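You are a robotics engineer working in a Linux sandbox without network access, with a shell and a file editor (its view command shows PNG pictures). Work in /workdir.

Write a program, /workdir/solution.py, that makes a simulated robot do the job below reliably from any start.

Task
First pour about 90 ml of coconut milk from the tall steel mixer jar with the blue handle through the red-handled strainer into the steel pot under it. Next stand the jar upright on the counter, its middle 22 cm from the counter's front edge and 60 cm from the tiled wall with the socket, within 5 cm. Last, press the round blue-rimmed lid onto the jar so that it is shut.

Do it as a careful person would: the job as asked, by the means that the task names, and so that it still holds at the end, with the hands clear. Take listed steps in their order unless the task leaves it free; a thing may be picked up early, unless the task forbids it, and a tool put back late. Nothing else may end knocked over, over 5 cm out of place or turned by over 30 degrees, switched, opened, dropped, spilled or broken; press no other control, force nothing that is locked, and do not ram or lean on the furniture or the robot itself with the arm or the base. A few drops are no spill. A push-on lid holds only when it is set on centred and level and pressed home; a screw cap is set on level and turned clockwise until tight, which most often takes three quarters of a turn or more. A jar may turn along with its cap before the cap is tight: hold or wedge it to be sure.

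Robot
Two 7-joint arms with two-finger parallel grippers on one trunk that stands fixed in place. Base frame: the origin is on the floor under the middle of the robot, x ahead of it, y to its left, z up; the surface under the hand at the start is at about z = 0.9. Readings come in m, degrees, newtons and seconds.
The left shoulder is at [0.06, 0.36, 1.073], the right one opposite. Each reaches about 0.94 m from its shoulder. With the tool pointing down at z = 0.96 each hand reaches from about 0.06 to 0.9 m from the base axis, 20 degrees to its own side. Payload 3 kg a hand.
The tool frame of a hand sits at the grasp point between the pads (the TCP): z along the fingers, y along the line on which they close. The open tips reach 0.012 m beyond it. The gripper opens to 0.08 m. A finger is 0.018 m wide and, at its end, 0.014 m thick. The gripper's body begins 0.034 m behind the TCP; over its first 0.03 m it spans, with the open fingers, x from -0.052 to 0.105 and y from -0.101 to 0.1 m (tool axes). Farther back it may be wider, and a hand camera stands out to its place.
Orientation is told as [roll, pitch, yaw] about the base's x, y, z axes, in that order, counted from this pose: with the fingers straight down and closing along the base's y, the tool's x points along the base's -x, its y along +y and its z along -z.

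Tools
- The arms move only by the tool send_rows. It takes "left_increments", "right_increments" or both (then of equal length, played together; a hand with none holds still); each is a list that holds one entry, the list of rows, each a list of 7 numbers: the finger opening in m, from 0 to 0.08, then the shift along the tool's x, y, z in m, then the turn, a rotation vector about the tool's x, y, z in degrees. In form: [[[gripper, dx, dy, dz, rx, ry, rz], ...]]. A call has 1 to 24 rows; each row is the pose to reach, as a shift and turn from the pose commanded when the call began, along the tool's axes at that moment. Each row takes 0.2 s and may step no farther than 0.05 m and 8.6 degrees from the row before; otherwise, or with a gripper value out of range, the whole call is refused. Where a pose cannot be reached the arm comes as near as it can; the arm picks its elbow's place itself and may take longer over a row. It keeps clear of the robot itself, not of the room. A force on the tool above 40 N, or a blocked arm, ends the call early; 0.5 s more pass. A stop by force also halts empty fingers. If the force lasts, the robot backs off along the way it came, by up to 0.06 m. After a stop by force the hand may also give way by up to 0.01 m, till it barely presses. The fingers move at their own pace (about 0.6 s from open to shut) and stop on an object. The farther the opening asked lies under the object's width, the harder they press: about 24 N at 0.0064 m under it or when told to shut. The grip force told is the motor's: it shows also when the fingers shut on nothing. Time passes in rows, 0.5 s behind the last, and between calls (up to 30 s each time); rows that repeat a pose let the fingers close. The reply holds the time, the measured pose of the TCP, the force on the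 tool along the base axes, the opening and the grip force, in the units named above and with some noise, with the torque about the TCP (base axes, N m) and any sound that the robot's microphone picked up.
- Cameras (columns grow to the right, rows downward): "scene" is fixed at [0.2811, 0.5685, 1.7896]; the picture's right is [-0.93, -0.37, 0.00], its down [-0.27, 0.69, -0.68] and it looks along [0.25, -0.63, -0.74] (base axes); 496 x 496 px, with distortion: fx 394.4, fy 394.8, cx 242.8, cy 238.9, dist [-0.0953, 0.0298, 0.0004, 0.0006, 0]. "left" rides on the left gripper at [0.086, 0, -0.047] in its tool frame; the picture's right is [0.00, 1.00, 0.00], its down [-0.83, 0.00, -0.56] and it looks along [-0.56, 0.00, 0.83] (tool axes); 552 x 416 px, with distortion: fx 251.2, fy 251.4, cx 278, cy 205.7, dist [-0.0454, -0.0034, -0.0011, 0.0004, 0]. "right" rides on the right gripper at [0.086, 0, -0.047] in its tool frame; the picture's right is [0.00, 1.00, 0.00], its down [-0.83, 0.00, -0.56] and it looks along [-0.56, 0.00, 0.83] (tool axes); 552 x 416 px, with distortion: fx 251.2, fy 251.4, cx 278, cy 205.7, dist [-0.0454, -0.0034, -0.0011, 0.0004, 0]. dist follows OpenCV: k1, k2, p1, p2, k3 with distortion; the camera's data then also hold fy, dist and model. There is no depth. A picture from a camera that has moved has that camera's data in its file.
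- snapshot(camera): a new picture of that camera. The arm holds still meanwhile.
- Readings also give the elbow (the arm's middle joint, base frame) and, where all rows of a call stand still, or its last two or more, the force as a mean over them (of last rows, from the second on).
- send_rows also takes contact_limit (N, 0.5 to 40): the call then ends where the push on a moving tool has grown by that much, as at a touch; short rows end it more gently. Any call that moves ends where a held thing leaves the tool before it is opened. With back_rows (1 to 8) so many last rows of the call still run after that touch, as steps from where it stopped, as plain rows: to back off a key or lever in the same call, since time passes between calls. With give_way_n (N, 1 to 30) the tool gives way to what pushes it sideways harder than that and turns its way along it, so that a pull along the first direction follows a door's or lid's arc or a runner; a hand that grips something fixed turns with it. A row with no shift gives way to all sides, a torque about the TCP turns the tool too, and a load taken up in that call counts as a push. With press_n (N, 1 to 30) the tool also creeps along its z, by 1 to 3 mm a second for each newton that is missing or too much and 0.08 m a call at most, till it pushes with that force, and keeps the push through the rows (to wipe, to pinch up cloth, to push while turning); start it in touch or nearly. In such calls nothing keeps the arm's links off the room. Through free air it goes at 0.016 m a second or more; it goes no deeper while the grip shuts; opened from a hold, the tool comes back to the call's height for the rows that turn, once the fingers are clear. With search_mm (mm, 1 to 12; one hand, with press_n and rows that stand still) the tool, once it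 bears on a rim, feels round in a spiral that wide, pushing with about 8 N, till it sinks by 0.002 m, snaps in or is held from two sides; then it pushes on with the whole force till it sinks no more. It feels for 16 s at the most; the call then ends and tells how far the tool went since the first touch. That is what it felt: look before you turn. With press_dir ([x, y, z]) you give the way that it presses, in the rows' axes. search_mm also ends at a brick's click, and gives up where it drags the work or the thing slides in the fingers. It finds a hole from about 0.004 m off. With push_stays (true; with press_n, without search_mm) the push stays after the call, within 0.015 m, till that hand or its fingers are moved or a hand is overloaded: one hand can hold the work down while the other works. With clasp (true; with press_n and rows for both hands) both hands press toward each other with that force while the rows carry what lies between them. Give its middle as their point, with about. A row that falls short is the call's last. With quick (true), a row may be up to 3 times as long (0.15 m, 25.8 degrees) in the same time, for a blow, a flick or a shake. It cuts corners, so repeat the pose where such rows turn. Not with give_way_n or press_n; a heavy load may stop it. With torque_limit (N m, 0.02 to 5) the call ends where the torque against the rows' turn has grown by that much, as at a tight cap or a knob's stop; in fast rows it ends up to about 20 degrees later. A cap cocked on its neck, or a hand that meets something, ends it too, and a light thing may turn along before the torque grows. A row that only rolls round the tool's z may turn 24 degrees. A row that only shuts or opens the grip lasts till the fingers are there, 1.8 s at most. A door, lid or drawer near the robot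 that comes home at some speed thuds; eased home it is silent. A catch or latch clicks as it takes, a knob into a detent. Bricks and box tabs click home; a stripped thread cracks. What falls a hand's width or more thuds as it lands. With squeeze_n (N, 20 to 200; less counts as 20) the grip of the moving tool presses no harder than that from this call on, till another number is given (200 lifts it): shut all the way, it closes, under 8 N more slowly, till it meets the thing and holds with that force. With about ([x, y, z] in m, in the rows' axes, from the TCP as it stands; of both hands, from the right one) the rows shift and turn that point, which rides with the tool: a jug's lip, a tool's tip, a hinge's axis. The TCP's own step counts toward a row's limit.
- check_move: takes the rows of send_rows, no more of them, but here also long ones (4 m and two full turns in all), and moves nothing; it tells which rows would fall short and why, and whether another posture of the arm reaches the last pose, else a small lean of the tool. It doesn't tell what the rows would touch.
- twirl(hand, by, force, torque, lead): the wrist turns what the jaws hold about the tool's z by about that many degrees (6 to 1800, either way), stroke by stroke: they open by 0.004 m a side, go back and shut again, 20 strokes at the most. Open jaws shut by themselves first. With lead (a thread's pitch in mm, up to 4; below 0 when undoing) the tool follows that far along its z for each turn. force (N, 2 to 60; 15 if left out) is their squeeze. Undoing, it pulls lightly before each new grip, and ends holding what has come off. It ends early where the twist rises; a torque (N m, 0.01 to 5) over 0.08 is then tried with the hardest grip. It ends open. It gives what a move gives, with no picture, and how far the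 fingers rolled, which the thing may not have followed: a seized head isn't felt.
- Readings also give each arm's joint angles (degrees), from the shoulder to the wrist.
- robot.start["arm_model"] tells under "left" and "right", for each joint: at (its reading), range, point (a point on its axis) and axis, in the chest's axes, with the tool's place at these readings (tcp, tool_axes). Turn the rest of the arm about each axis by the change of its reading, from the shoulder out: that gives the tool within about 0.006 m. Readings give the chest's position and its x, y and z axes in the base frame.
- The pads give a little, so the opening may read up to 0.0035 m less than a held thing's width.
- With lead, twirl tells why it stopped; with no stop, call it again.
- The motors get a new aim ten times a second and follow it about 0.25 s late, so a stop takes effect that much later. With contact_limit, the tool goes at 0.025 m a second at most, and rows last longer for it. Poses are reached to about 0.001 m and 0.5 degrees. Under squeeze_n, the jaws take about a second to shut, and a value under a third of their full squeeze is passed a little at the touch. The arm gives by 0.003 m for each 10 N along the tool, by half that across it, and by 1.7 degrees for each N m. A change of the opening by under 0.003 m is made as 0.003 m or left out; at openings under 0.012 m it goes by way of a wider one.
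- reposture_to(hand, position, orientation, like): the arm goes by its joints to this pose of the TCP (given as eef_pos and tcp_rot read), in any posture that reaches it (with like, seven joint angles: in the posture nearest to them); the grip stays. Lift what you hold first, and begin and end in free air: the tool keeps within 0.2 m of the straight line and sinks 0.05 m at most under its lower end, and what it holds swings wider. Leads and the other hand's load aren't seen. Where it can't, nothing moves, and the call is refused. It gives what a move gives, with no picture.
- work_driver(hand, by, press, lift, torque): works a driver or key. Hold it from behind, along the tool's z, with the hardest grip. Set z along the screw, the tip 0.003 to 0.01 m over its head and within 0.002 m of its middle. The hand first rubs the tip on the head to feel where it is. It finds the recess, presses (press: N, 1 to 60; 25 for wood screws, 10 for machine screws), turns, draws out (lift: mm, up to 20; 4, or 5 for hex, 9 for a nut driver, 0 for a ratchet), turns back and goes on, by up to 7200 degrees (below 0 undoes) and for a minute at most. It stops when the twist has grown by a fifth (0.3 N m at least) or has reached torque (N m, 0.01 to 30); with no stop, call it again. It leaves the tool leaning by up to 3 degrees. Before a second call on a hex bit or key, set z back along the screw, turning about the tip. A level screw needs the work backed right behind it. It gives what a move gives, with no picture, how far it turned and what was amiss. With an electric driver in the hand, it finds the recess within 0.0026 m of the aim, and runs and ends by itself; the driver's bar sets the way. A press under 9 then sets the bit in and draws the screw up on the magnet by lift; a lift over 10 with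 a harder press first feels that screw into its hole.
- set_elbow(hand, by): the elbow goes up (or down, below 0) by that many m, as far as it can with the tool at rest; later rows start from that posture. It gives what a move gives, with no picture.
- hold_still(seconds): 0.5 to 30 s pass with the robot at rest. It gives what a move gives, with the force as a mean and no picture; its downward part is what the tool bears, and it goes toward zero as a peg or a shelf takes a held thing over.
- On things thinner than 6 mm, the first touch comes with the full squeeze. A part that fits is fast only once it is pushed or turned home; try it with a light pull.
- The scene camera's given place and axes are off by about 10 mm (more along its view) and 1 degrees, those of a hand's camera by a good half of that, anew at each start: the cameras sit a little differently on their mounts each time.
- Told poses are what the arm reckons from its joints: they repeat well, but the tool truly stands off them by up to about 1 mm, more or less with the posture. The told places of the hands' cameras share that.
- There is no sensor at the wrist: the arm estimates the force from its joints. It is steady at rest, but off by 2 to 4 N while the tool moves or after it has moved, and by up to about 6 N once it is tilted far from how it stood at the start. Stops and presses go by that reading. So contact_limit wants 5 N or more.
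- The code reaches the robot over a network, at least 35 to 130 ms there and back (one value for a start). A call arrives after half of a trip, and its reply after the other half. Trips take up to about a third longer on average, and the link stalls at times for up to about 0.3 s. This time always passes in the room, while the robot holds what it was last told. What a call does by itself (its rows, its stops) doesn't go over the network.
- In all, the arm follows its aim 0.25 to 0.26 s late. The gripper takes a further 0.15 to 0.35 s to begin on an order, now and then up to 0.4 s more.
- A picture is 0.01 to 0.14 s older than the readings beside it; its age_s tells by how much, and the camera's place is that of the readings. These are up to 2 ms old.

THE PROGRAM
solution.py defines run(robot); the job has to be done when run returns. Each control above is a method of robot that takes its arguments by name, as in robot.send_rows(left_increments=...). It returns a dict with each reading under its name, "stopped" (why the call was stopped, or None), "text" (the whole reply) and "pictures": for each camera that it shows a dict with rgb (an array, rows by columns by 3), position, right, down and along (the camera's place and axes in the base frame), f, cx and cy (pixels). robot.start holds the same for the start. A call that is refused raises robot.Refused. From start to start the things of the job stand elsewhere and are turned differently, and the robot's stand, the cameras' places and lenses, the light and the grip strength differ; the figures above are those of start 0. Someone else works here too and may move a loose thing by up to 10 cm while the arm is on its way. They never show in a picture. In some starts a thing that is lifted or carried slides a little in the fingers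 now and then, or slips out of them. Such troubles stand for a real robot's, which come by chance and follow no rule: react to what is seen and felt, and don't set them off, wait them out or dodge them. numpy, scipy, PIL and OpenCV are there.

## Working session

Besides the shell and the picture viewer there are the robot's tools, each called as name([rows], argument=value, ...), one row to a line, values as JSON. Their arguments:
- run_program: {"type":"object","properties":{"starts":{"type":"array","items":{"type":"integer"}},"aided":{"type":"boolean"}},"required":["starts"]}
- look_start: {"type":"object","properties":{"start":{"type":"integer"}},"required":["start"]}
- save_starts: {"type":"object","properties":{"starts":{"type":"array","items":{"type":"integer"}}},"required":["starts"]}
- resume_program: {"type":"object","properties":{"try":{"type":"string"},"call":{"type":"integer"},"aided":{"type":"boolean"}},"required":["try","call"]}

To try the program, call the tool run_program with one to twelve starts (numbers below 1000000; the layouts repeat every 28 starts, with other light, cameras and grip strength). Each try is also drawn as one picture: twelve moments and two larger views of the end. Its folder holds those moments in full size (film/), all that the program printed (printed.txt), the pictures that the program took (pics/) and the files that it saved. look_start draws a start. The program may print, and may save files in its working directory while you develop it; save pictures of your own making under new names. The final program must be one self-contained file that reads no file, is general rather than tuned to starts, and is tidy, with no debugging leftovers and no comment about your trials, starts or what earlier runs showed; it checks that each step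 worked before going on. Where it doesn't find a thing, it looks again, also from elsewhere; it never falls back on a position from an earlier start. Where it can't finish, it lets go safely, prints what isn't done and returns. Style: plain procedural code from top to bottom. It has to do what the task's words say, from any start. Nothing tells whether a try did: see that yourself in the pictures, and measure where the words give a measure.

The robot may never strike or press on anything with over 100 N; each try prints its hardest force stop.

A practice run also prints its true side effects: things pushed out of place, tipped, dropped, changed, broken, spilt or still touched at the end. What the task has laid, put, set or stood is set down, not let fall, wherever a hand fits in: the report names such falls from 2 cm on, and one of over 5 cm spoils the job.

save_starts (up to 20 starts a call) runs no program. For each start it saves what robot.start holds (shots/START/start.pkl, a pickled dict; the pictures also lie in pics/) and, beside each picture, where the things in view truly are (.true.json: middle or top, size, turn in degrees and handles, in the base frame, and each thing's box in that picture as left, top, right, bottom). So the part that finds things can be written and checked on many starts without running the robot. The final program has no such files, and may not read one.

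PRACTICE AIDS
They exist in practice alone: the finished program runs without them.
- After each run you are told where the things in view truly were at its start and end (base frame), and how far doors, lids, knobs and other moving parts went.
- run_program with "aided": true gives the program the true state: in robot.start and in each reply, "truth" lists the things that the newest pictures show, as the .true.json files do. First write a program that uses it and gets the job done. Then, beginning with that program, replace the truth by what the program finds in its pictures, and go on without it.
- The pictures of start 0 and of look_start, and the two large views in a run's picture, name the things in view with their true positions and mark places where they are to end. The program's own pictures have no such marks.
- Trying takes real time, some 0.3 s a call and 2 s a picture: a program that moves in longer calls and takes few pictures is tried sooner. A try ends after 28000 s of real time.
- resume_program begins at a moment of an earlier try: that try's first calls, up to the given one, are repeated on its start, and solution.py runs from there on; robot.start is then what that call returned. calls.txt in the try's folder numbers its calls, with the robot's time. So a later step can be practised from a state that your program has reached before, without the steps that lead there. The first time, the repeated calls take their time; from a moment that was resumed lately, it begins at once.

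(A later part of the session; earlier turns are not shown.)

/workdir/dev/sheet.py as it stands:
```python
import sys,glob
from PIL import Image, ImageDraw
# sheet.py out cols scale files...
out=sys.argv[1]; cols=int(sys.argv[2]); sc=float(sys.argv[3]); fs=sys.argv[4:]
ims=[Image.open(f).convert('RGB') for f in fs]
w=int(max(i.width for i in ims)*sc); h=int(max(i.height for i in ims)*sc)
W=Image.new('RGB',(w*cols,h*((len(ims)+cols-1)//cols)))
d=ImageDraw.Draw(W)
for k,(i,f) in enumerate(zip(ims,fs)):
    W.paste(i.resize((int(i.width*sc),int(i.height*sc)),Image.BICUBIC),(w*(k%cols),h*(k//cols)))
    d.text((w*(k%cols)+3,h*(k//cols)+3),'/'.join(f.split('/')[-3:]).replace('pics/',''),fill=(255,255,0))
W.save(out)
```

View /workdir/runs/058_start30303/film.png

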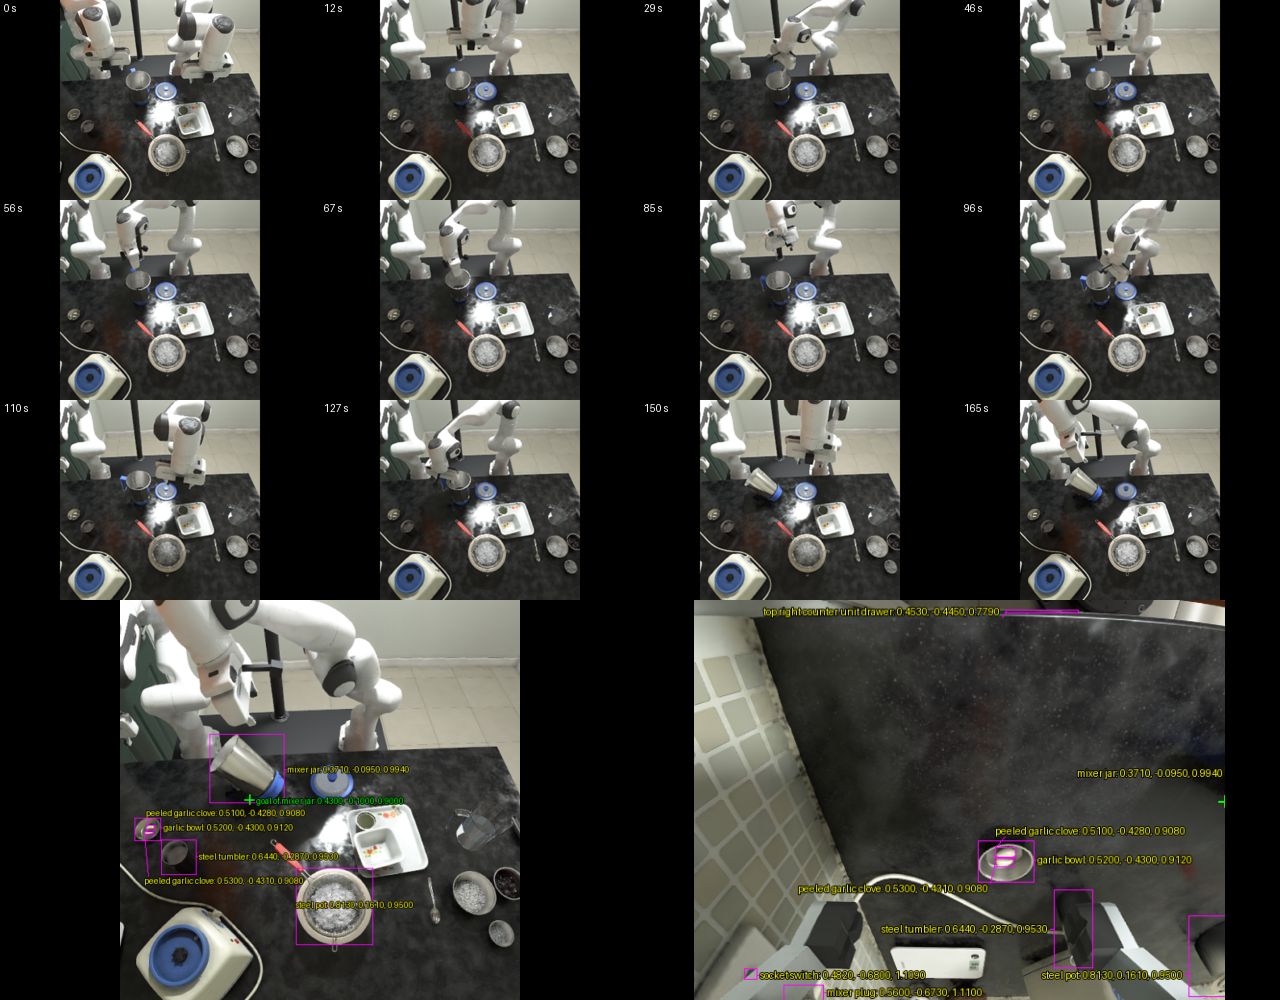

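```bash
cd /workdir && cat dev/core.py dev/job.py dev/job2.py > dev/old/solution_058.py; cp dev/old/solution_058.py solution.py; grep -l "nowhere to be seen" runs/0[2-5]*/printed.txt; F=""; for p in $(grep -l "jar is nowhere to be seen" runs/0[2-5]*/printed.txt); do d=$(dirname $p); F="$F $(ls $d/film/11_*)"; grep -h "take_jar\|left the tool" $d/log.txt | tail -2 | sed 's/the commanded pose.*one//' | cut -c1-150; done; python dev/sheet.py /tmp/a.png 4 0.75 $F
```

```text
runs/020_start13/printed.txt
runs/022_start11/printed.txt
runs/023_start107/printed.txt
runs/024_start8012/printed.txt
runs/042_start8012/printed.txt
runs/044_start20910/printed.txt
runs/045_start17/printed.txt
runs/045_start20102/printed.txt
runs/056_start20102/printed.txt
runs/058_start30303/printed.txt
307 take_jar {'side': 1, 'bearing': 39.7154, 'upright': -0.0962, 'lean': 2.4926, 'stripe': [0.0185, 0.024]}
311 send ('stopped in row 8 (left hand): the held thing left the tool; ', 'thud', [0.5471, 0.0387, 1.2523], 0.0469, [])
62 take_jar {'side': 1, 'bearing': -73.6559, 'upright': -0.1212, 'lean': 1.2178, 'stripe': [0.0181, -0.001]}
64 send ('stopped in row 4 (left hand): the held thing left the tool; , [0.4104, -0.0589, 1.1752], 0.047, [])
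61 take_jar {'side': 1, 'bearing': 32.1731, 'upright': 0.1695, 'lean': 1.6838, 'stripe': [0.0184, -0.0015]}
62 send ('stopped in row 4 (left hand): the held thing left the tool; , [0.5289, 0.083, 1.1798], 0.047, [])
70 take_jar {'side': 1, 'bearing': -114.4378, 'upright': -0.1138, 'lean': 2.3973, 'stripe': [0.0186, -0.002]}
72 send ('stopped in row 5 (left hand): the held thing left the tool; , [0.3965, -0.0855, 1.2032], 0.0471, [])
62 take_jar {'side': 1, 'bearing': -5.5085, 'upright': 0.0165, 'lean': 2.5804, 'stripe': [0.0181, -0.0015]}
63 send ('stopped in row 5 (left hand): the held thing left the tool; , [0.4871, -0.0302, 1.1906], 0.0469, [])
61 take_jar {'side': 1, 'bearing': -5.6313, 'upright': 0.0506, 'lean': 2.1756, 'stripe': [0.0182, -0.0015]}
63 send ('stopped in row 5 (left hand): the held thing left the tool; , [0.4855, -0.0303, 1.2055], 0.0469, [])
132 take_jar {'side': 1, 'bearing': -109.6766, 'upright': -0.2074, 'lean': 1.026, 'stripe': [0.0178, -0.002]}
133 send ('stopped in row 4 (left hand): the held thing left the tool; , [0.3777, -0.069, 1.1845], 0.047, [])grep: runs/024_start8012/log.txt: No such file or directory
grep: runs/042_start8012/log.txt: No such file or directory
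```

View /tmp/a.png

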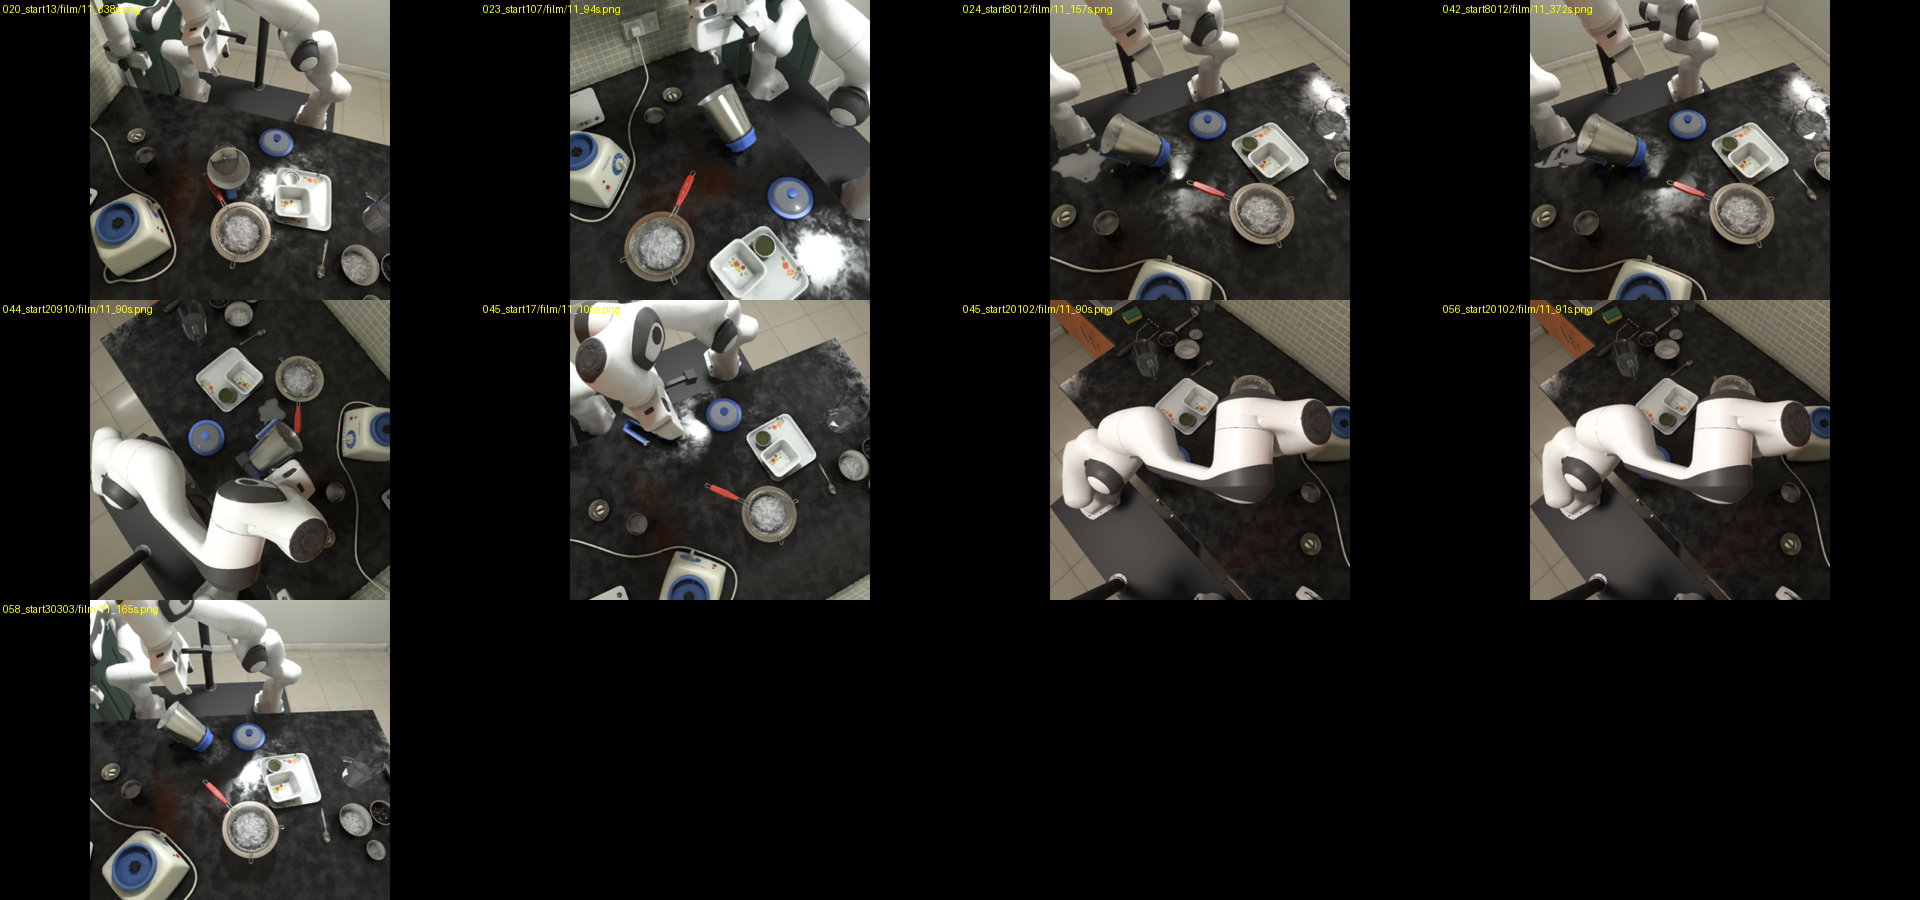

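```bash
cd /workdir && F=""; for d in 058_start30303 023_start107 056_start20102 020_start13; do F="$F $(ls runs/$d/pics/*_left.png | tail -6 | head -2)"; done; python dev/sheet.py /tmp/a.png 4 0.7 $F; for d in 058_start30303 023_start107 056_start20102; do grep -n "" runs/$d/calls.txt | tail -32 | head -8 | tr '\n' '|'; echo; done
```

```text
83:83 122.4 s hold_still|84:84 122.5 s snapshot|85:85 123.8 s send_rows|86:86 126.5 s send_rows|87:87 127.7 s hold_still|88:88 127.8 s snapshot|89:89 129.9 s send_rows|90:90 132.0 s send_rows|
41:41 53.5 s hold_still|42:42 53.6 s snapshot|43:43 54.8 s send_rows|44:44 57.3 s send_rows|45:45 58.3 s hold_still|46:46 58.4 s snapshot|47:47 60.4 s send_rows|48:48 62.3 s send_rows|
41:41 52.2 s hold_still|42:42 52.2 s snapshot|43:43 53.4 s send_rows|44:44 56.0 s send_rows|45:45 57.0 s hold_still|46:46 57.1 s snapshot|47:47 59.3 s send_rows|48:48 61.2 s send_rows|
```

View /tmp/a.png

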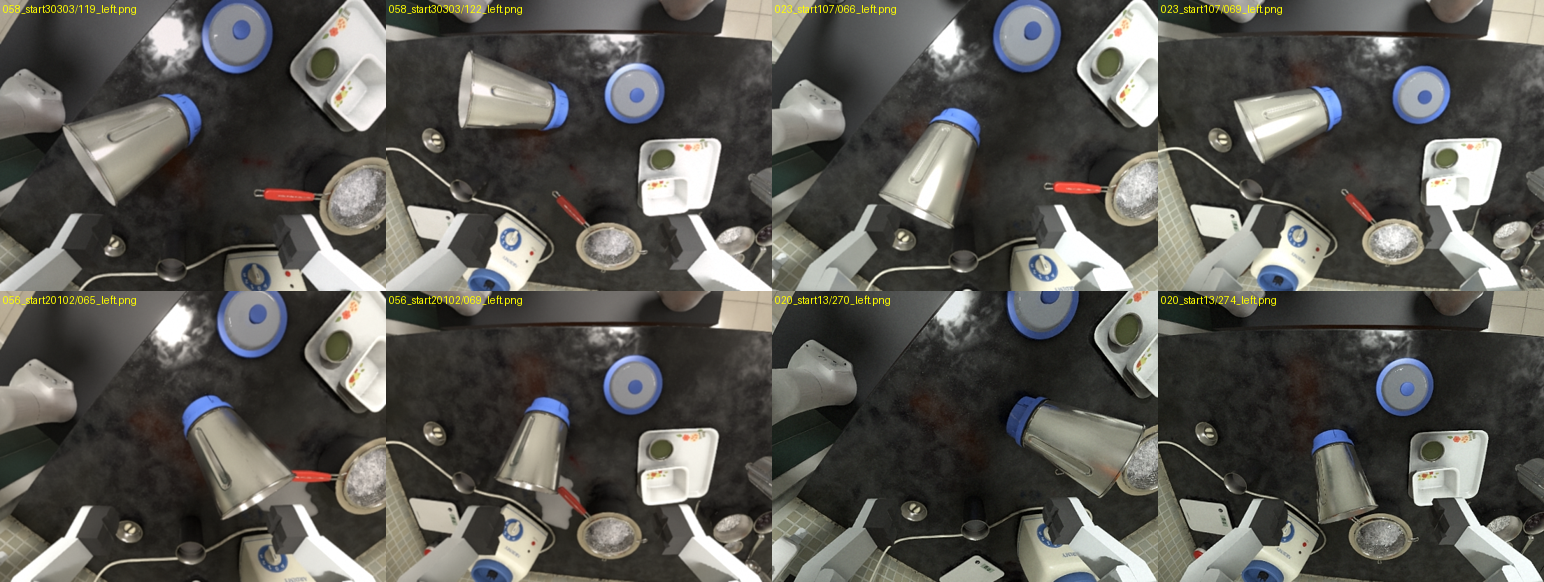

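```bash
cd /workdir; ls; wc -l dev/core.py dev/job.py dev/job2.py; cat dev/core.py
```

```text
dev
pics
runs
shots
solution.py
start0
  309 dev/core.py
  218 dev/job.py
  309 dev/job2.py
  836 total
"""Strain coconut milk from the mixer jar into the pot, stand the jar on the counter and shut it.

The right hand only measures the wall and then keeps out of the way. The left hand does the work.
Lengths are in m, angles in degrees, volumes in ml, forces in N. A tool attitude is (yaw, pitch, roll).
"""
import itertools

import cv2
import numpy as np
from scipy import ndimage
from scipy.optimize import least_squares
from scipy.spatial.transform import Rotation

# The job.
POUR_ML, TOP_UP_ML = 90.0, 3.0
FROM_EDGE, FROM_WALL = 0.22, 0.60
HANDLE_TURNED, HANDLE_AT_GOAL = -110.0, 40.0

# The robot.
UP = np.array([0.0, 0.0, 1.0])
TCP = np.zeros(3)
HAND_CAMERA = np.array([0.086, 0.0, -0.047])
LEFT_SHOULDER = np.array([0.06, 0.36, 1.073])
FINGERS_DOWN = np.diag([-1.0, 1.0, -1.0])
OPEN, ON_JAR, SHUT = 0.08, 0.047, 0.0
HAND_CLEAR = np.array([0.45, 0.3, 1.35])
MOST_ROWS = 24
EDGE_NOISE = 0.0004

# The things. Heights count from the counter.
COUNTER = 0.9
RIM_RADIUS, RIM_BEAD, RIM_HEIGHT = 0.0729, 0.0015, 0.2135
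JAR_FLOOR, JAR_HEIGHT, FLOOR_RADIUS, JAR_TAPER = 0.0453, 0.215, 0.0577, 0.082
JAR_WEIGHT = 6.5
MILK_HEAD, MILK_OUTLINE, SHALLOW_ML = 0.1, 0.001, 56.0
HANDLE_HEIGHT = 0.198
GRIP_RADIUS, GRIP_HEIGHT = 0.096, 0.183
SAFE_SLIDE, MOST_SLIDE = 0.008, 0.021
STRIPE_RADIUS, STRIPE_TOP, HANDLE_HALF_WIDTH = 0.1113, 0.186, 0.017
LIP, FOOT = (-0.073, JAR_HEIGHT), (0.0, 0.0)
POT_RADIUS, POT_HEIGHT = 0.1, 0.1
LID_RADIUS, LID_INNER_RADIUS, LID_RING_HEIGHT = 0.078, 0.061, 0.012
KNOB_HEIGHT, LID_SEAT = 0.044, 0.207
LID_ATTITUDE = np.array([-45.0, 0.0, 0.0])
CLEAR_HEIGHT = 0.3

state = {}


class Trouble(Exception):
    """A step did not work."""


class Slipped(Trouble):
    """What the hand carried is no longer in it."""


# ---------------------------------------------------------------- moving

def heading(degrees):
    angle = np.radians(degrees)
    return np.stack([np.cos(angle), np.sin(angle), np.zeros_like(angle)], -1)


def at_height(place, height):
    return np.array([place[0], place[1], COUNTER + height])


def bearing_of(direction):
    return np.degrees(np.arctan2(direction[1], direction[0]))


def gap(a, b):
    return np.hypot(a[0] - b[0], a[1] - b[1])


def tool_axes(attitude):
    return Rotation.from_euler('ZYX', attitude, degrees=True).as_matrix() @ FINGERS_DOWN


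def tool_pose(hand):
    """The TCP and the attitude, with the yaw in the range that the wrist can turn through."""
    roll, pitch, yaw = state['reading'][hand + '_tcp_rot']
    if hand == 'left' and yaw > 90:
        yaw -= 360
    return np.array(state['reading'][hand + '_eef_pos']), np.array([yaw, pitch, roll])


def send(robot, hand, rows, **options):
    state['reading'] = robot.send_rows(**{hand + '_increments': [rows]}, **options)
    return state['reading']


def rest(robot, seconds=0.5):
    state['reading'] = robot.hold_still(seconds=seconds)
    return state['reading']


def set_fingers(robot, opening):
    state['opening']['left'] = opening
    return send(robot, 'left', [[opening, 0, 0, 0, 0, 0, 0]] * 5)['left_opening']


def glide(robot, hand, target, attitude, point=TCP, step=0.04, turn=7.0, **options):
    """Bring a point that rides with the tool straight to target. Tells why the way was cut short, if it was."""
    for _ in range(6):
        position, first = tool_pose(hand)
        back = tool_axes(first).T
        start = position + back.T @ point
        swing = np.linalg.norm(attitude - first)
        way = np.linalg.norm(target - start) + np.radians(swing) * np.linalg.norm(point)
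        count = int(np.ceil(max(way / step, swing / turn, 1)))
        rows = []
        for share in np.arange(1, count + 1)[:MOST_ROWS] / count:
            axes = tool_axes(first + share * (attitude - first))
            shift = back @ (start + share * (target - start) - axes @ point - position)
            rotation = Rotation.from_matrix(back @ axes).as_rotvec(degrees=True)
            rows.append([state['opening'][hand], *shift.tolist(), *rotation.tolist()])
        stopped = send(robot, hand, rows, **options)['stopped']
        if stopped:
            return stopped
        if count <= MOST_ROWS:
            break
    position, now = tool_pose(hand)
    if np.linalg.norm(position + tool_axes(now) @ point - target) > 0.015 or np.abs(now - attitude).max() > 5:
        return 'the pose is out of reach'
    return None


def move(robot, hand, target, attitude, **options):
    problem = glide(robot, hand, np.array(target, float), np.array(attitude, float), **options)
    if problem:
        raise Trouble(problem)


def clear_hand(robot):
    """Open the left fingers and take the hand straight up, above the jar."""
    set_fingers(robot, OPEN)
    position, attitude = tool_pose('left')
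    glide(robot, 'left', at_height(position, max(position[2] - COUNTER, CLEAR_HEIGHT)), attitude, step=0.02)


def unwind_arm(robot):
    """Go back to the first posture if the moves so far have wound the left shoulder far round towards its stop."""
    if abs(state['reading']['left_joint angles'][0]) > 70:
        glide(robot, 'left', HAND_CLEAR, np.zeros(3))
        state['reading'] = robot.reposture_to(hand='left', position=HAND_CLEAR.tolist(), orientation=[0, 0, 0],
                                              like=robot.start['left_joint angles'])


# ---------------------------------------------------------------- pictures

def make_shot(picture, mount=(0.0,) * 6, hide_fingers=False):
    """A picture as layers of brightness, blueness and redness, with the camera's pose."""
    rgb = cv2.GaussianBlur(np.asarray(picture['rgb'], np.float32), (0, 0), 0.7) + 8
    rgb /= np.median(rgb / rgb.mean(2, keepdims=True), axis=(0, 1))
    if hide_fingers:
        rows, columns = np.indices(rgb.shape[:2])
        rgb[(rows > picture['cy'] + 65) & (np.abs(columns - picture['cx']) > 70)] = np.nan
    red, green, blue = np.moveaxis(rgb, 2, 0)
    total = red + green + blue
    return {'lens': picture, 'mount': mount, 'place': np.array(picture['position'], float),
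            'axes': np.array([picture['right'], picture['down'], picture['along']], float).T,
            'light': np.log(total), 'blue': (2 * blue - red - green) / total, 'red': 2 * (red - green) / total}


def snap(robot, hand, hide_fingers=True):
    picture = robot.snapshot(camera=hand)['pictures'][hand]
    return make_shot(picture, state['mount'][hand], hide_fingers and state['opening'][hand] == OPEN)


def look(robot, hand, eye, attitude):
    """A picture from that place of the camera, or from as near to it as the arm gets."""
    glide(robot, hand, np.array(eye, float), np.array(attitude, float), HAND_CAMERA)
    if state['reading']['stopped']:
        raise Trouble(state['reading']['stopped'])
    rest(robot)
    return snap(robot, hand)


def camera_pose(shot):
    """The camera's place and axes, corrected by how it sits on its mount (shift and rotation vector)."""
    shift, turn = shot['mount'][:3], Rotation.from_rotvec(shot['mount'][3:])
    return shot['place'] + shot['axes'] @ shift, shot['axes'] @ turn.as_matrix()


def sample(shot, layer, points):
    """The layer's values where the points of the room show in the picture; NaN where they don't."""
    place, axes = camera_pose(shot)
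    x, y, depth = np.moveaxis((points - place) @ axes, -1, 0)
    x, y = x / np.maximum(depth, 1e-3), y / np.maximum(depth, 1e-3)
    lens = shot['lens']
    k1, k2, p1, p2, k3 = lens['dist']
    r2 = x * x + y * y
    bend = 1 + r2 * (k1 + r2 * (k2 + r2 * k3))
    column = lens['cx'] + lens['f'] * (x * bend + 2 * p1 * x * y + p2 * (r2 + 2 * x * x))
    row = lens['cy'] + lens['fy'] * (y * bend + 2 * p2 * x * y + p1 * (r2 + 2 * y * y))
    return ndimage.map_coordinates(shot[layer], [row, np.where(r2 < 2.6, column, -9)], order=1, cval=np.nan)


def ring_candidates(shot, layer, height, edges, least):
    """Centres of level rings at that height, best first.

    An edge is (radius, sign): 1 if the layer falls outwards there, -1 if it rises."""
    step = 0.002
    grid = np.stack(np.meshgrid(np.arange(0.1, 1.2, step), np.arange(-0.6, 0.8, step), [COUNTER + height],
                                indexing='ij'), -1)[:, :, 0]
    slope = np.nan_to_num(np.gradient(ndimage.gaussian_filter(sample(shot, layer, grid), 1.0)))
    slope /= np.hypot(*slope) + 0.03
    offset = np.mgrid[-56:57, -56:57] * step
    distance = np.hypot(*offset) + 1e-9
    weight = 0
    for radius, sign in edges:
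        band = np.exp(-0.5 * ((distance - radius) / 0.0025) ** 2)
        weight = weight - sign * band / band.sum() / len(edges)
    score = sum(cv2.filter2D(along, -1, weight * part / distance, borderType=cv2.BORDER_CONSTANT)
                for along, part in zip(slope, offset))
    peaks = np.nonzero((score == ndimage.maximum_filter(score, 21)) & (score > least))
    return grid[peaks][np.argsort(-score[peaks])]


def edge_rays(shot, layer, centre, radius, width, sign=1):
    """Camera rays to the steepest edge found within width of a level ring."""
    outwards = heading(np.arange(0.0, 360.0, 2.0))
    radii, step = np.linspace(radius - width, radius + width, 61, retstep=True)
    values = sample(shot, layer, centre + radii[:, None] * outwards[:, None])
    fall = -sign * ndimage.gaussian_filter1d(np.exp(values), 0.0005 / step, axis=1, order=1, mode='nearest')
    fall[np.isnan(fall).any(1)] = 0
    best = np.clip(fall.argmax(1), 1, len(radii) - 2)
    before, peak, after = (fall[np.arange(len(fall)), best + k] for k in (-1, 0, 1))
    found = radii[best] + step * 0.5 * (before - after) / np.minimum(before - 2 * peak + after, -1e-9)
    clear = (peak > before) & (peak > after) & (peak > 0.25 * np.median(peak))
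    place, axes = camera_pose(shot)
    return ((centre + found[:, None] * outwards - place) @ axes)[clear]


def ring_misses(shot, rays, centre, radius, bead=0.0):
    """By how much each ray misses the outline of a level ring that is rolled to a bead."""
    place, axes = camera_pose(shot)
    rays = rays @ axes.T
    slant = rays[:, :2] / rays[:, 2:]
    offset = place[:2] + slant * (centre[2] - place[2]) - centre[:2]
    distance = np.hypot(*offset.T)
    return distance - radius - bead * np.hypot(1, (slant * offset).sum(1) / distance)


def robust_fit(misses, guess, noise=EDGE_NOISE):
    return least_squares(misses, guess, loss='cauchy', f_scale=noise, x_scale=0.001)


def fit_rim(shot, rim):
    """The centre of the jar's rim from one picture, and how many points of its outline fit."""
    for width in (0.012, 0.006, 0.003):
        rays = edge_rays(shot, 'light', rim, RIM_RADIUS + RIM_BEAD, width)
        if len(rays) < 30:
            return rim, 0
        fit = robust_fit(lambda guess: ring_misses(shot, rays, guess, RIM_RADIUS, RIM_BEAD), rim)
        rim = fit.x
    return rim, np.sum(np.abs(fit.fun) < EDGE_NOISE)


def handle_bearing(shots, layer, centre, inner, outer):
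    """The direction in which a coloured level handle stands out from centre, and how clearly it shows."""
    angles = np.arange(0.0, 360.0, 0.5)
    points = centre + np.linspace(inner, outer, 8)[:, None, None] * heading(angles)
    colour = np.nan_to_num(np.fmin.reduce([sample(shot, layer, points) for shot in shots])).mean(0)
    broad = ndimage.uniform_filter1d(colour, 10, mode='wrap')
    best = ndimage.uniform_filter1d(colour, 36, mode='wrap').argmax()
    near = np.arange(best - 40, best + 41)
    weight = np.clip(2 * colour[near % len(angles)] / (broad.max() + 1e-9) - 0.5, 1e-9, 1)
    return np.average(near, weights=weight) * 0.5, broad.max()


# ---------------------------------------------------------------- finding things

def spot_jar(shot):
    return [centre for centre in ring_candidates(shot, 'light', RIM_HEIGHT, [(RIM_RADIUS + RIM_BEAD, 1)], 0.4)
            if handle_bearing([shot], 'blue', at_height(centre, HANDLE_HEIGHT), 0.09, 0.115)[1] > 0.3]


def spot_pot(shot):
    return [centre for centre in ring_candidates(shot, 'light', POT_HEIGHT, [(POT_RADIUS, 1)], 0.4)
            if handle_bearing([shot], 'red', centre + 0.01 * UP, 0.14, 0.18)[1] > 0.5]


def spot_lid(shot):
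    """The lid may lie on the counter or on the jar."""
    return [centre for base in (0.0, LID_SEAT) for centre in
            ring_candidates(shot, 'blue', base + LID_RING_HEIGHT, [(LID_RADIUS, 1), (LID_INNER_RADIUS, -1)], 0.26)]


def straight_edge(shot, origin, outwards, reach, half_length):
    """A straight border of the dark counter, sought outwards from origin: a point on it, its normal, its contrast."""
    along = np.linspace(-half_length, half_length, 80)

    def light(point, angle, offsets):
        line = point + along[:, None] * heading(angle + 90)
        return sample(shot, 'light', line + offsets[:, None, None] * heading(angle))

    offsets, angles = np.arange(0.0, reach, 0.002), outwards + np.arange(-8.0, 8.1, 1.0)
    strips = np.array([light(origin, angle, offsets) for angle in angles])
    contrast = np.clip(np.nan_to_num(strips[:, 6:] - strips[:, :-6]), -0.9, 0.9).mean(2)
    which, where = np.unravel_index(contrast.argmax(), contrast.shape)
    point, angle = origin + offsets[where + 3] * heading(angles[which]), angles[which]
    offsets = np.arange(-0.016, 0.016, 0.0005)
    rise = np.nan_to_num(ndimage.gaussian_filter1d(light(point, angle, offsets), 3, axis=0, order=1, mode='nearest'))
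    found, weight = offsets[rise.argmax(0)], rise.max(0) > 0.5 * np.median(rise.max(0))
    shift, slope = robust_fit(lambda line: weight * (line[0] + line[1] * along - found), np.zeros(2), 0.001).x
    return point + shift * heading(angle), heading(angle - np.degrees(slope)), contrast.max()
```

```bash
cd /workdir; cat dev/job.py
```

```text
def find(robot, spot, name, hint=None):
    """Look for a thing from one lookout after the other, and confirm it with a second look from above it."""
    lookouts = [((0.33, 0.10, 1.42), (0, 15, -5)), ((0.45, 0.20, 1.42), (-15, 0, 0)),
                ((0.35, -0.05, 1.42), (0, 20, 0)), ((0.40, 0.35, 1.42), (0, 20, 0)), ((0.45, 0.05, 1.44), (-90, 20, 0))]
    candidates = [] if hint is None else [hint]
    asides = itertools.cycle((0.0, 0.1, 0.05))
    while candidates or lookouts:
        if not candidates:
            candidates = spot(look(robot, 'left', *lookouts.pop(0)))[:3]
            continue
        guess = candidates.pop(0)
        back = np.clip(gap(guess, LEFT_SHOULDER) - 0.47, 0.03, 0.4)
        yaw = np.clip(bearing_of(guess - LEFT_SHOULDER), -45, 30)
        eye = at_height(guess - back * heading(yaw) + next(asides) * heading(yaw + 90), 0.45)
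        for centre in spot(look(robot, 'left', eye, (yaw, 22 - 80 * back, 0))):
            if gap(centre, guess) < (0.12 if guess is hint else 0.025):
                return centre
    raise Trouble('the %s is nowhere to be seen' % name)


def park_by_wall(robot):
    """Measure the wall with the right camera and leave that arm there, under the wall cupboard."""
    move(robot, 'right', (0.42, tool_pose('right')[0][1], 1.19), (0, 0, 0))
    for y in (-0.27, -0.36, -0.42):
        shot = look(robot, 'right', (0.33, y, 1.24), (0, 12, -22))
        foot, normal, contrast = straight_edge(shot, np.array([0.45, -0.45, COUNTER]), -90, 0.5, 0.15)
        if contrast > 0.45:
            break
    else:
        raise Trouble('the tiled wall is nowhere to be seen')
    shot = look(robot, 'right', (0.30, foot[1] + 0.22, 1.22), (0, 12, -8))
    closer = straight_edge(shot, foot - 0.06 * normal - (0.07, 0, 0), -90, 0.12, 0.1)
    move(robot, 'right', (0.32, foot[1] + 0.2, 1.13), (0, 0, 0))
    return closer[:2] if closer[2] > 0.45 else (foot, normal)


def find_goal(robot, wall):
    """The place on the counter at the asked distances from the front edge and the wall."""
    for y in (0.45, 0.55, 0.3):
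        shot = look(robot, 'left', (0.36, y, 1.38), (0, 18, 5))
        edge, normal, contrast = straight_edge(shot, np.array([0.45, y + 0.13, COUNTER]), 180, 0.4, 0.14)
        if contrast > 0.45:
            normals = np.array([normal[:2], wall[1][:2]])
            return at_height(np.linalg.solve(normals, [normal @ edge - FROM_EDGE, wall[1] @ wall[0] - FROM_WALL]), 0)
    raise Trouble("the counter's front edge is nowhere to be seen")


# ---------------------------------------------------------------- the jar

def inner_radius(height):
    return FLOOR_RADIUS + JAR_TAPER * (height - JAR_FLOOR)


def milk_level(shots, rims):
    """The height of the milk, from how its outline shifts against the rim between the pictures."""
    heights = np.arange(JAR_FLOOR - 0.002, 0.14, 0.001)
    outwards = heading(np.arange(0.0, 360.0, 4.0))
    contrast = 0
    for shot, rim in zip(shots, rims):
        centres = rim + (heights - RIM_HEIGHT)[:, None, None] * UP
        inside, outside = (sample(shot, 'light', centres + (inner_radius(heights)[:, None, None] + by) * outwards)
                           for by in (-0.0012, 0.0012))
        contrast = contrast + np.clip(np.nan_to_num(outside - inside), -0.1, 0.1).mean(1)
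    height = heights[contrast.argmax()]
    guess = np.array([height, inner_radius(height), 0.0, 0.0])

    def centre(shot, rim, values):
        return rim + (values[0] - RIM_HEIGHT) * UP + shot['axes'][:, :2] @ values[2:]

    def misses(values):
        return np.concatenate([ring_misses(shot, rays, centre(shot, rim, values), values[1])
                               for shot, rim, rays in zip(shots, rims, edges)])

    for width in (0.004, 0.0025, 0.002):
        edges = [edge_rays(shot, 'light', centre(shot, rim, guess), guess[1], width, -1)
                 for shot, rim in zip(shots, rims)]
        guess = robust_fit(misses, guess, 0.0003).x
    return guess[0]


def fit_mount(shots, values, widths):
    """Fit the rim's x and y and the camera's mount to the pictures. Gives these values and each picture's misses."""
    def misses(guess):
        return [ring_misses(dict(shot, mount=guess[2:]), rays, at_height(guess, RIM_HEIGHT), RIM_RADIUS, RIM_BEAD)
                for shot, rays in zip(shots, edges)]

    for width in widths:
        rim = at_height(values, RIM_HEIGHT)
        edges = [edge_rays(dict(shot, mount=values[2:]), 'light', rim, RIM_RADIUS + RIM_BEAD, width) for shot in shots]
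        values = robust_fit(lambda guess: np.concatenate([*misses(guess), 0.05 * guess[2:]]), values, width / 6).x
    return values, misses(values)


def measure_jar(shots, rim):
    """The rim's place, the handle's bearing and the milk's level from four pictures. None if they don't agree.

    The coarse fit leaves out each picture in turn, so that a false edge in one of them can't lead it astray."""
    guess = np.r_[rim[:2], state['mount']['left']]
    coarse = [fit_mount(three, guess, (0.024, 0.016, 0.008, 0.004))[0] for three in itertools.combinations(shots, 3)]
    values, misses = max((fit_mount(shots, values, (0.004, 0.003)) for values in coarse),
                         key=lambda fit: np.sum(np.abs(np.concatenate(fit[1])) < 0.0003))
    rim, shots = at_height(values, RIM_HEIGHT), [dict(shot, mount=values[2:]) for shot in shots]
    bearing, clearness = handle_bearing(shots, 'blue', at_height(rim, HANDLE_HEIGHT), 0.09, 0.115)
    fitting = min(np.sum(np.abs(miss) < 0.001) for miss in misses)
    if fitting < 45 or clearness < 0.25 or np.abs(values[2:5]).max() > 0.02:
        return None
    state['mount']['left'] = values[2:]
    return {'rim': rim, 'bearing': bearing, 'level': milk_level(shots, [fit_rim(shot, rim)[0] for shot in shots])}


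def locate_jar(robot, hint=None):
    """Find the jar and look into it from four sides, with the wrist on the side of the shoulder."""
    for _ in range(4):
        unwind_arm(robot)
        hint = find(robot, spot_jar, 'jar', hint)
        home = bearing_of(LEFT_SHOULDER - hint) % 360 - 360
        move(robot, 'left', at_height(hint, 0.4) + 0.1 * heading(home), (home + 70, 24, 0), point=HAND_CAMERA)
        shots = []
        for yaw, side in ((home + 70, -1), (home + 70, 1), (home - 10, 1), (home - 10, -1)):
            eye = at_height(hint, 0.335) + 0.055 * side * heading(yaw + 90) - 0.01 * heading(yaw)
            shots.append(look(robot, 'left', eye, (yaw, 24, 0)))
        jar = measure_jar(shots, hint)
        if jar:
            return jar
    raise Trouble('the jar could not be measured')


def read_stripe(robot, side):
    """The lean of the grey stripe on the held handle, and the place of its upper end, in the tool's y-z plane."""
    shot = dict(snap(robot, 'left', hide_fingers=False), **state['camera on tool'])
    across, down = np.arange(-0.02, 0.06, 0.00025), np.arange(-0.025, 0.14, 0.0005)
    grid = np.stack(np.meshgrid([HANDLE_HALF_WIDTH], side * across, down, indexing='ij'), -1)[0]
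    blue = np.nan_to_num(sample(shot, 'blue', grid))
    stripe = np.minimum(np.roll(blue, 22, 0), np.roll(blue, -22, 0)) - blue
    labels, count = ndimage.label(stripe > 0.2)
    if count == 0:
        return None
    weight = stripe * (labels == np.bincount(labels[labels > 0]).argmax())
    rows = np.flatnonzero(weight.any(0))
    if len(rows) < 100:
        return None
    middle = rows[6:-30]
    line = np.polyfit(down[middle], across @ weight[:, middle] / weight[:, middle].sum(0), 1)
    return np.degrees(np.arctan(line[0])), np.array([np.polyval(line, down[rows[0]]), down[rows[0]]])


def jar_point(hold, radial, height):
    """A point of the held jar in the tool's frame; radial counts towards the handle."""
    cos, sin = np.cos(np.radians(hold['lean'])), np.sin(np.radians(hold['lean']))
    y, z = hold['stripe'] + np.array([[cos, sin], [-sin, cos]]) @ (radial - STRIPE_RADIUS, STRIPE_TOP - height)
    return np.array([0.0, hold['side'] * y, z])


def check_hold(robot, hold):
    """Bring hold up to date with how the jar sits in the fingers now."""
    if state['reading']['left_opening'] < 0.052 or 'left the tool' in str(state['reading']['stopped']):
        raise Slipped('the jar has left the fingers')
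    seen = read_stripe(robot, hold['side'])
    if seen:
        hold['lean'], hold['stripe'] = seen[0] - hold['upright'], seen[1]


def slide(hold):
    """How far the jar has slid out of the fingers."""
    return hold['stripe'][1] + STRIPE_TOP - GRIP_HEIGHT


def carry(robot, hold, point, target, bearing, tilt, step=0.025, turn=4.0, **options):
    """Bring a point of the held jar to target, the handle's side towards bearing and the jar tilted away from it."""
    attitude = np.array([bearing - 90 * hold['side'], 0, hold['side'] * (tilt - hold['lean'])])
    problem = glide(robot, 'left', target, attitude, jar_point(hold, *point), step, turn, **options)
    check_hold(robot, hold)
    return problem


def take_jar(robot, jar):
    """Grip the jar from above, one finger inside the rim and one behind the handle, and lift it a little.

    Where the wrist can't turn far enough for the handle, the fingers swap sides. None if the jar wasn't got."""
    bearing = (jar['bearing'] + 155) % 360 - 155
    side = 1 if bearing < 150 else -1
    bearing -= 360 * (side < 0)
    attitude = np.array([bearing - 90 * side, 0, 0])
    grip = at_height(jar['rim'], GRIP_HEIGHT) + GRIP_RADIUS * heading(bearing)
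    clear_hand(robot)
    glide(robot, 'left', grip + 0.1 * UP, attitude)
    rest(robot)
    rim, fitting = fit_rim(snap(robot, 'left'), jar['rim'])
    if fitting < 45 or gap(rim, jar['rim']) > 0.005:
        return None
    if (glide(robot, 'left', grip + 0.05 * UP, attitude, step=0.02)
            or glide(robot, 'left', grip, attitude, step=0.01, contact_limit=10)):
        return None
    rest(robot)
    seen = read_stripe(robot, side)
    if not seen or gap(seen[1], (STRIPE_RADIUS - GRIP_RADIUS, GRIP_HEIGHT - STRIPE_TOP)) > 0.008:
        return None
    lean = -side * tool_pose('left')[1][2]
    hold = {'side': side, 'bearing': bearing, 'upright': seen[0] - lean, 'lean': lean, 'stripe': seen[1]}
    if not 0.052 < set_fingers(robot, ON_JAR) < 0.063:
        return None
    carry(robot, hold, FOOT, at_height(jar['rim'], 0.03), bearing, 0, step=0.005)
    return hold


def lower_jar(robot, hold, place, bearing):
    carry(robot, hold, FOOT, at_height(place, 0.02), bearing, 0, step=0.015)
    carry(robot, hold, FOOT, at_height(place, -0.008), bearing, 0, step=0.003, contact_limit=9)


def put_jar(robot, hold, place, bearing):
    """Bring the held jar over place and set it down upright."""
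    problem = carry(robot, hold, FOOT, at_height(place, 0.12), bearing, 0)
    if problem:
        raise Trouble(problem)
    lower_jar(robot, hold, place, bearing)
```

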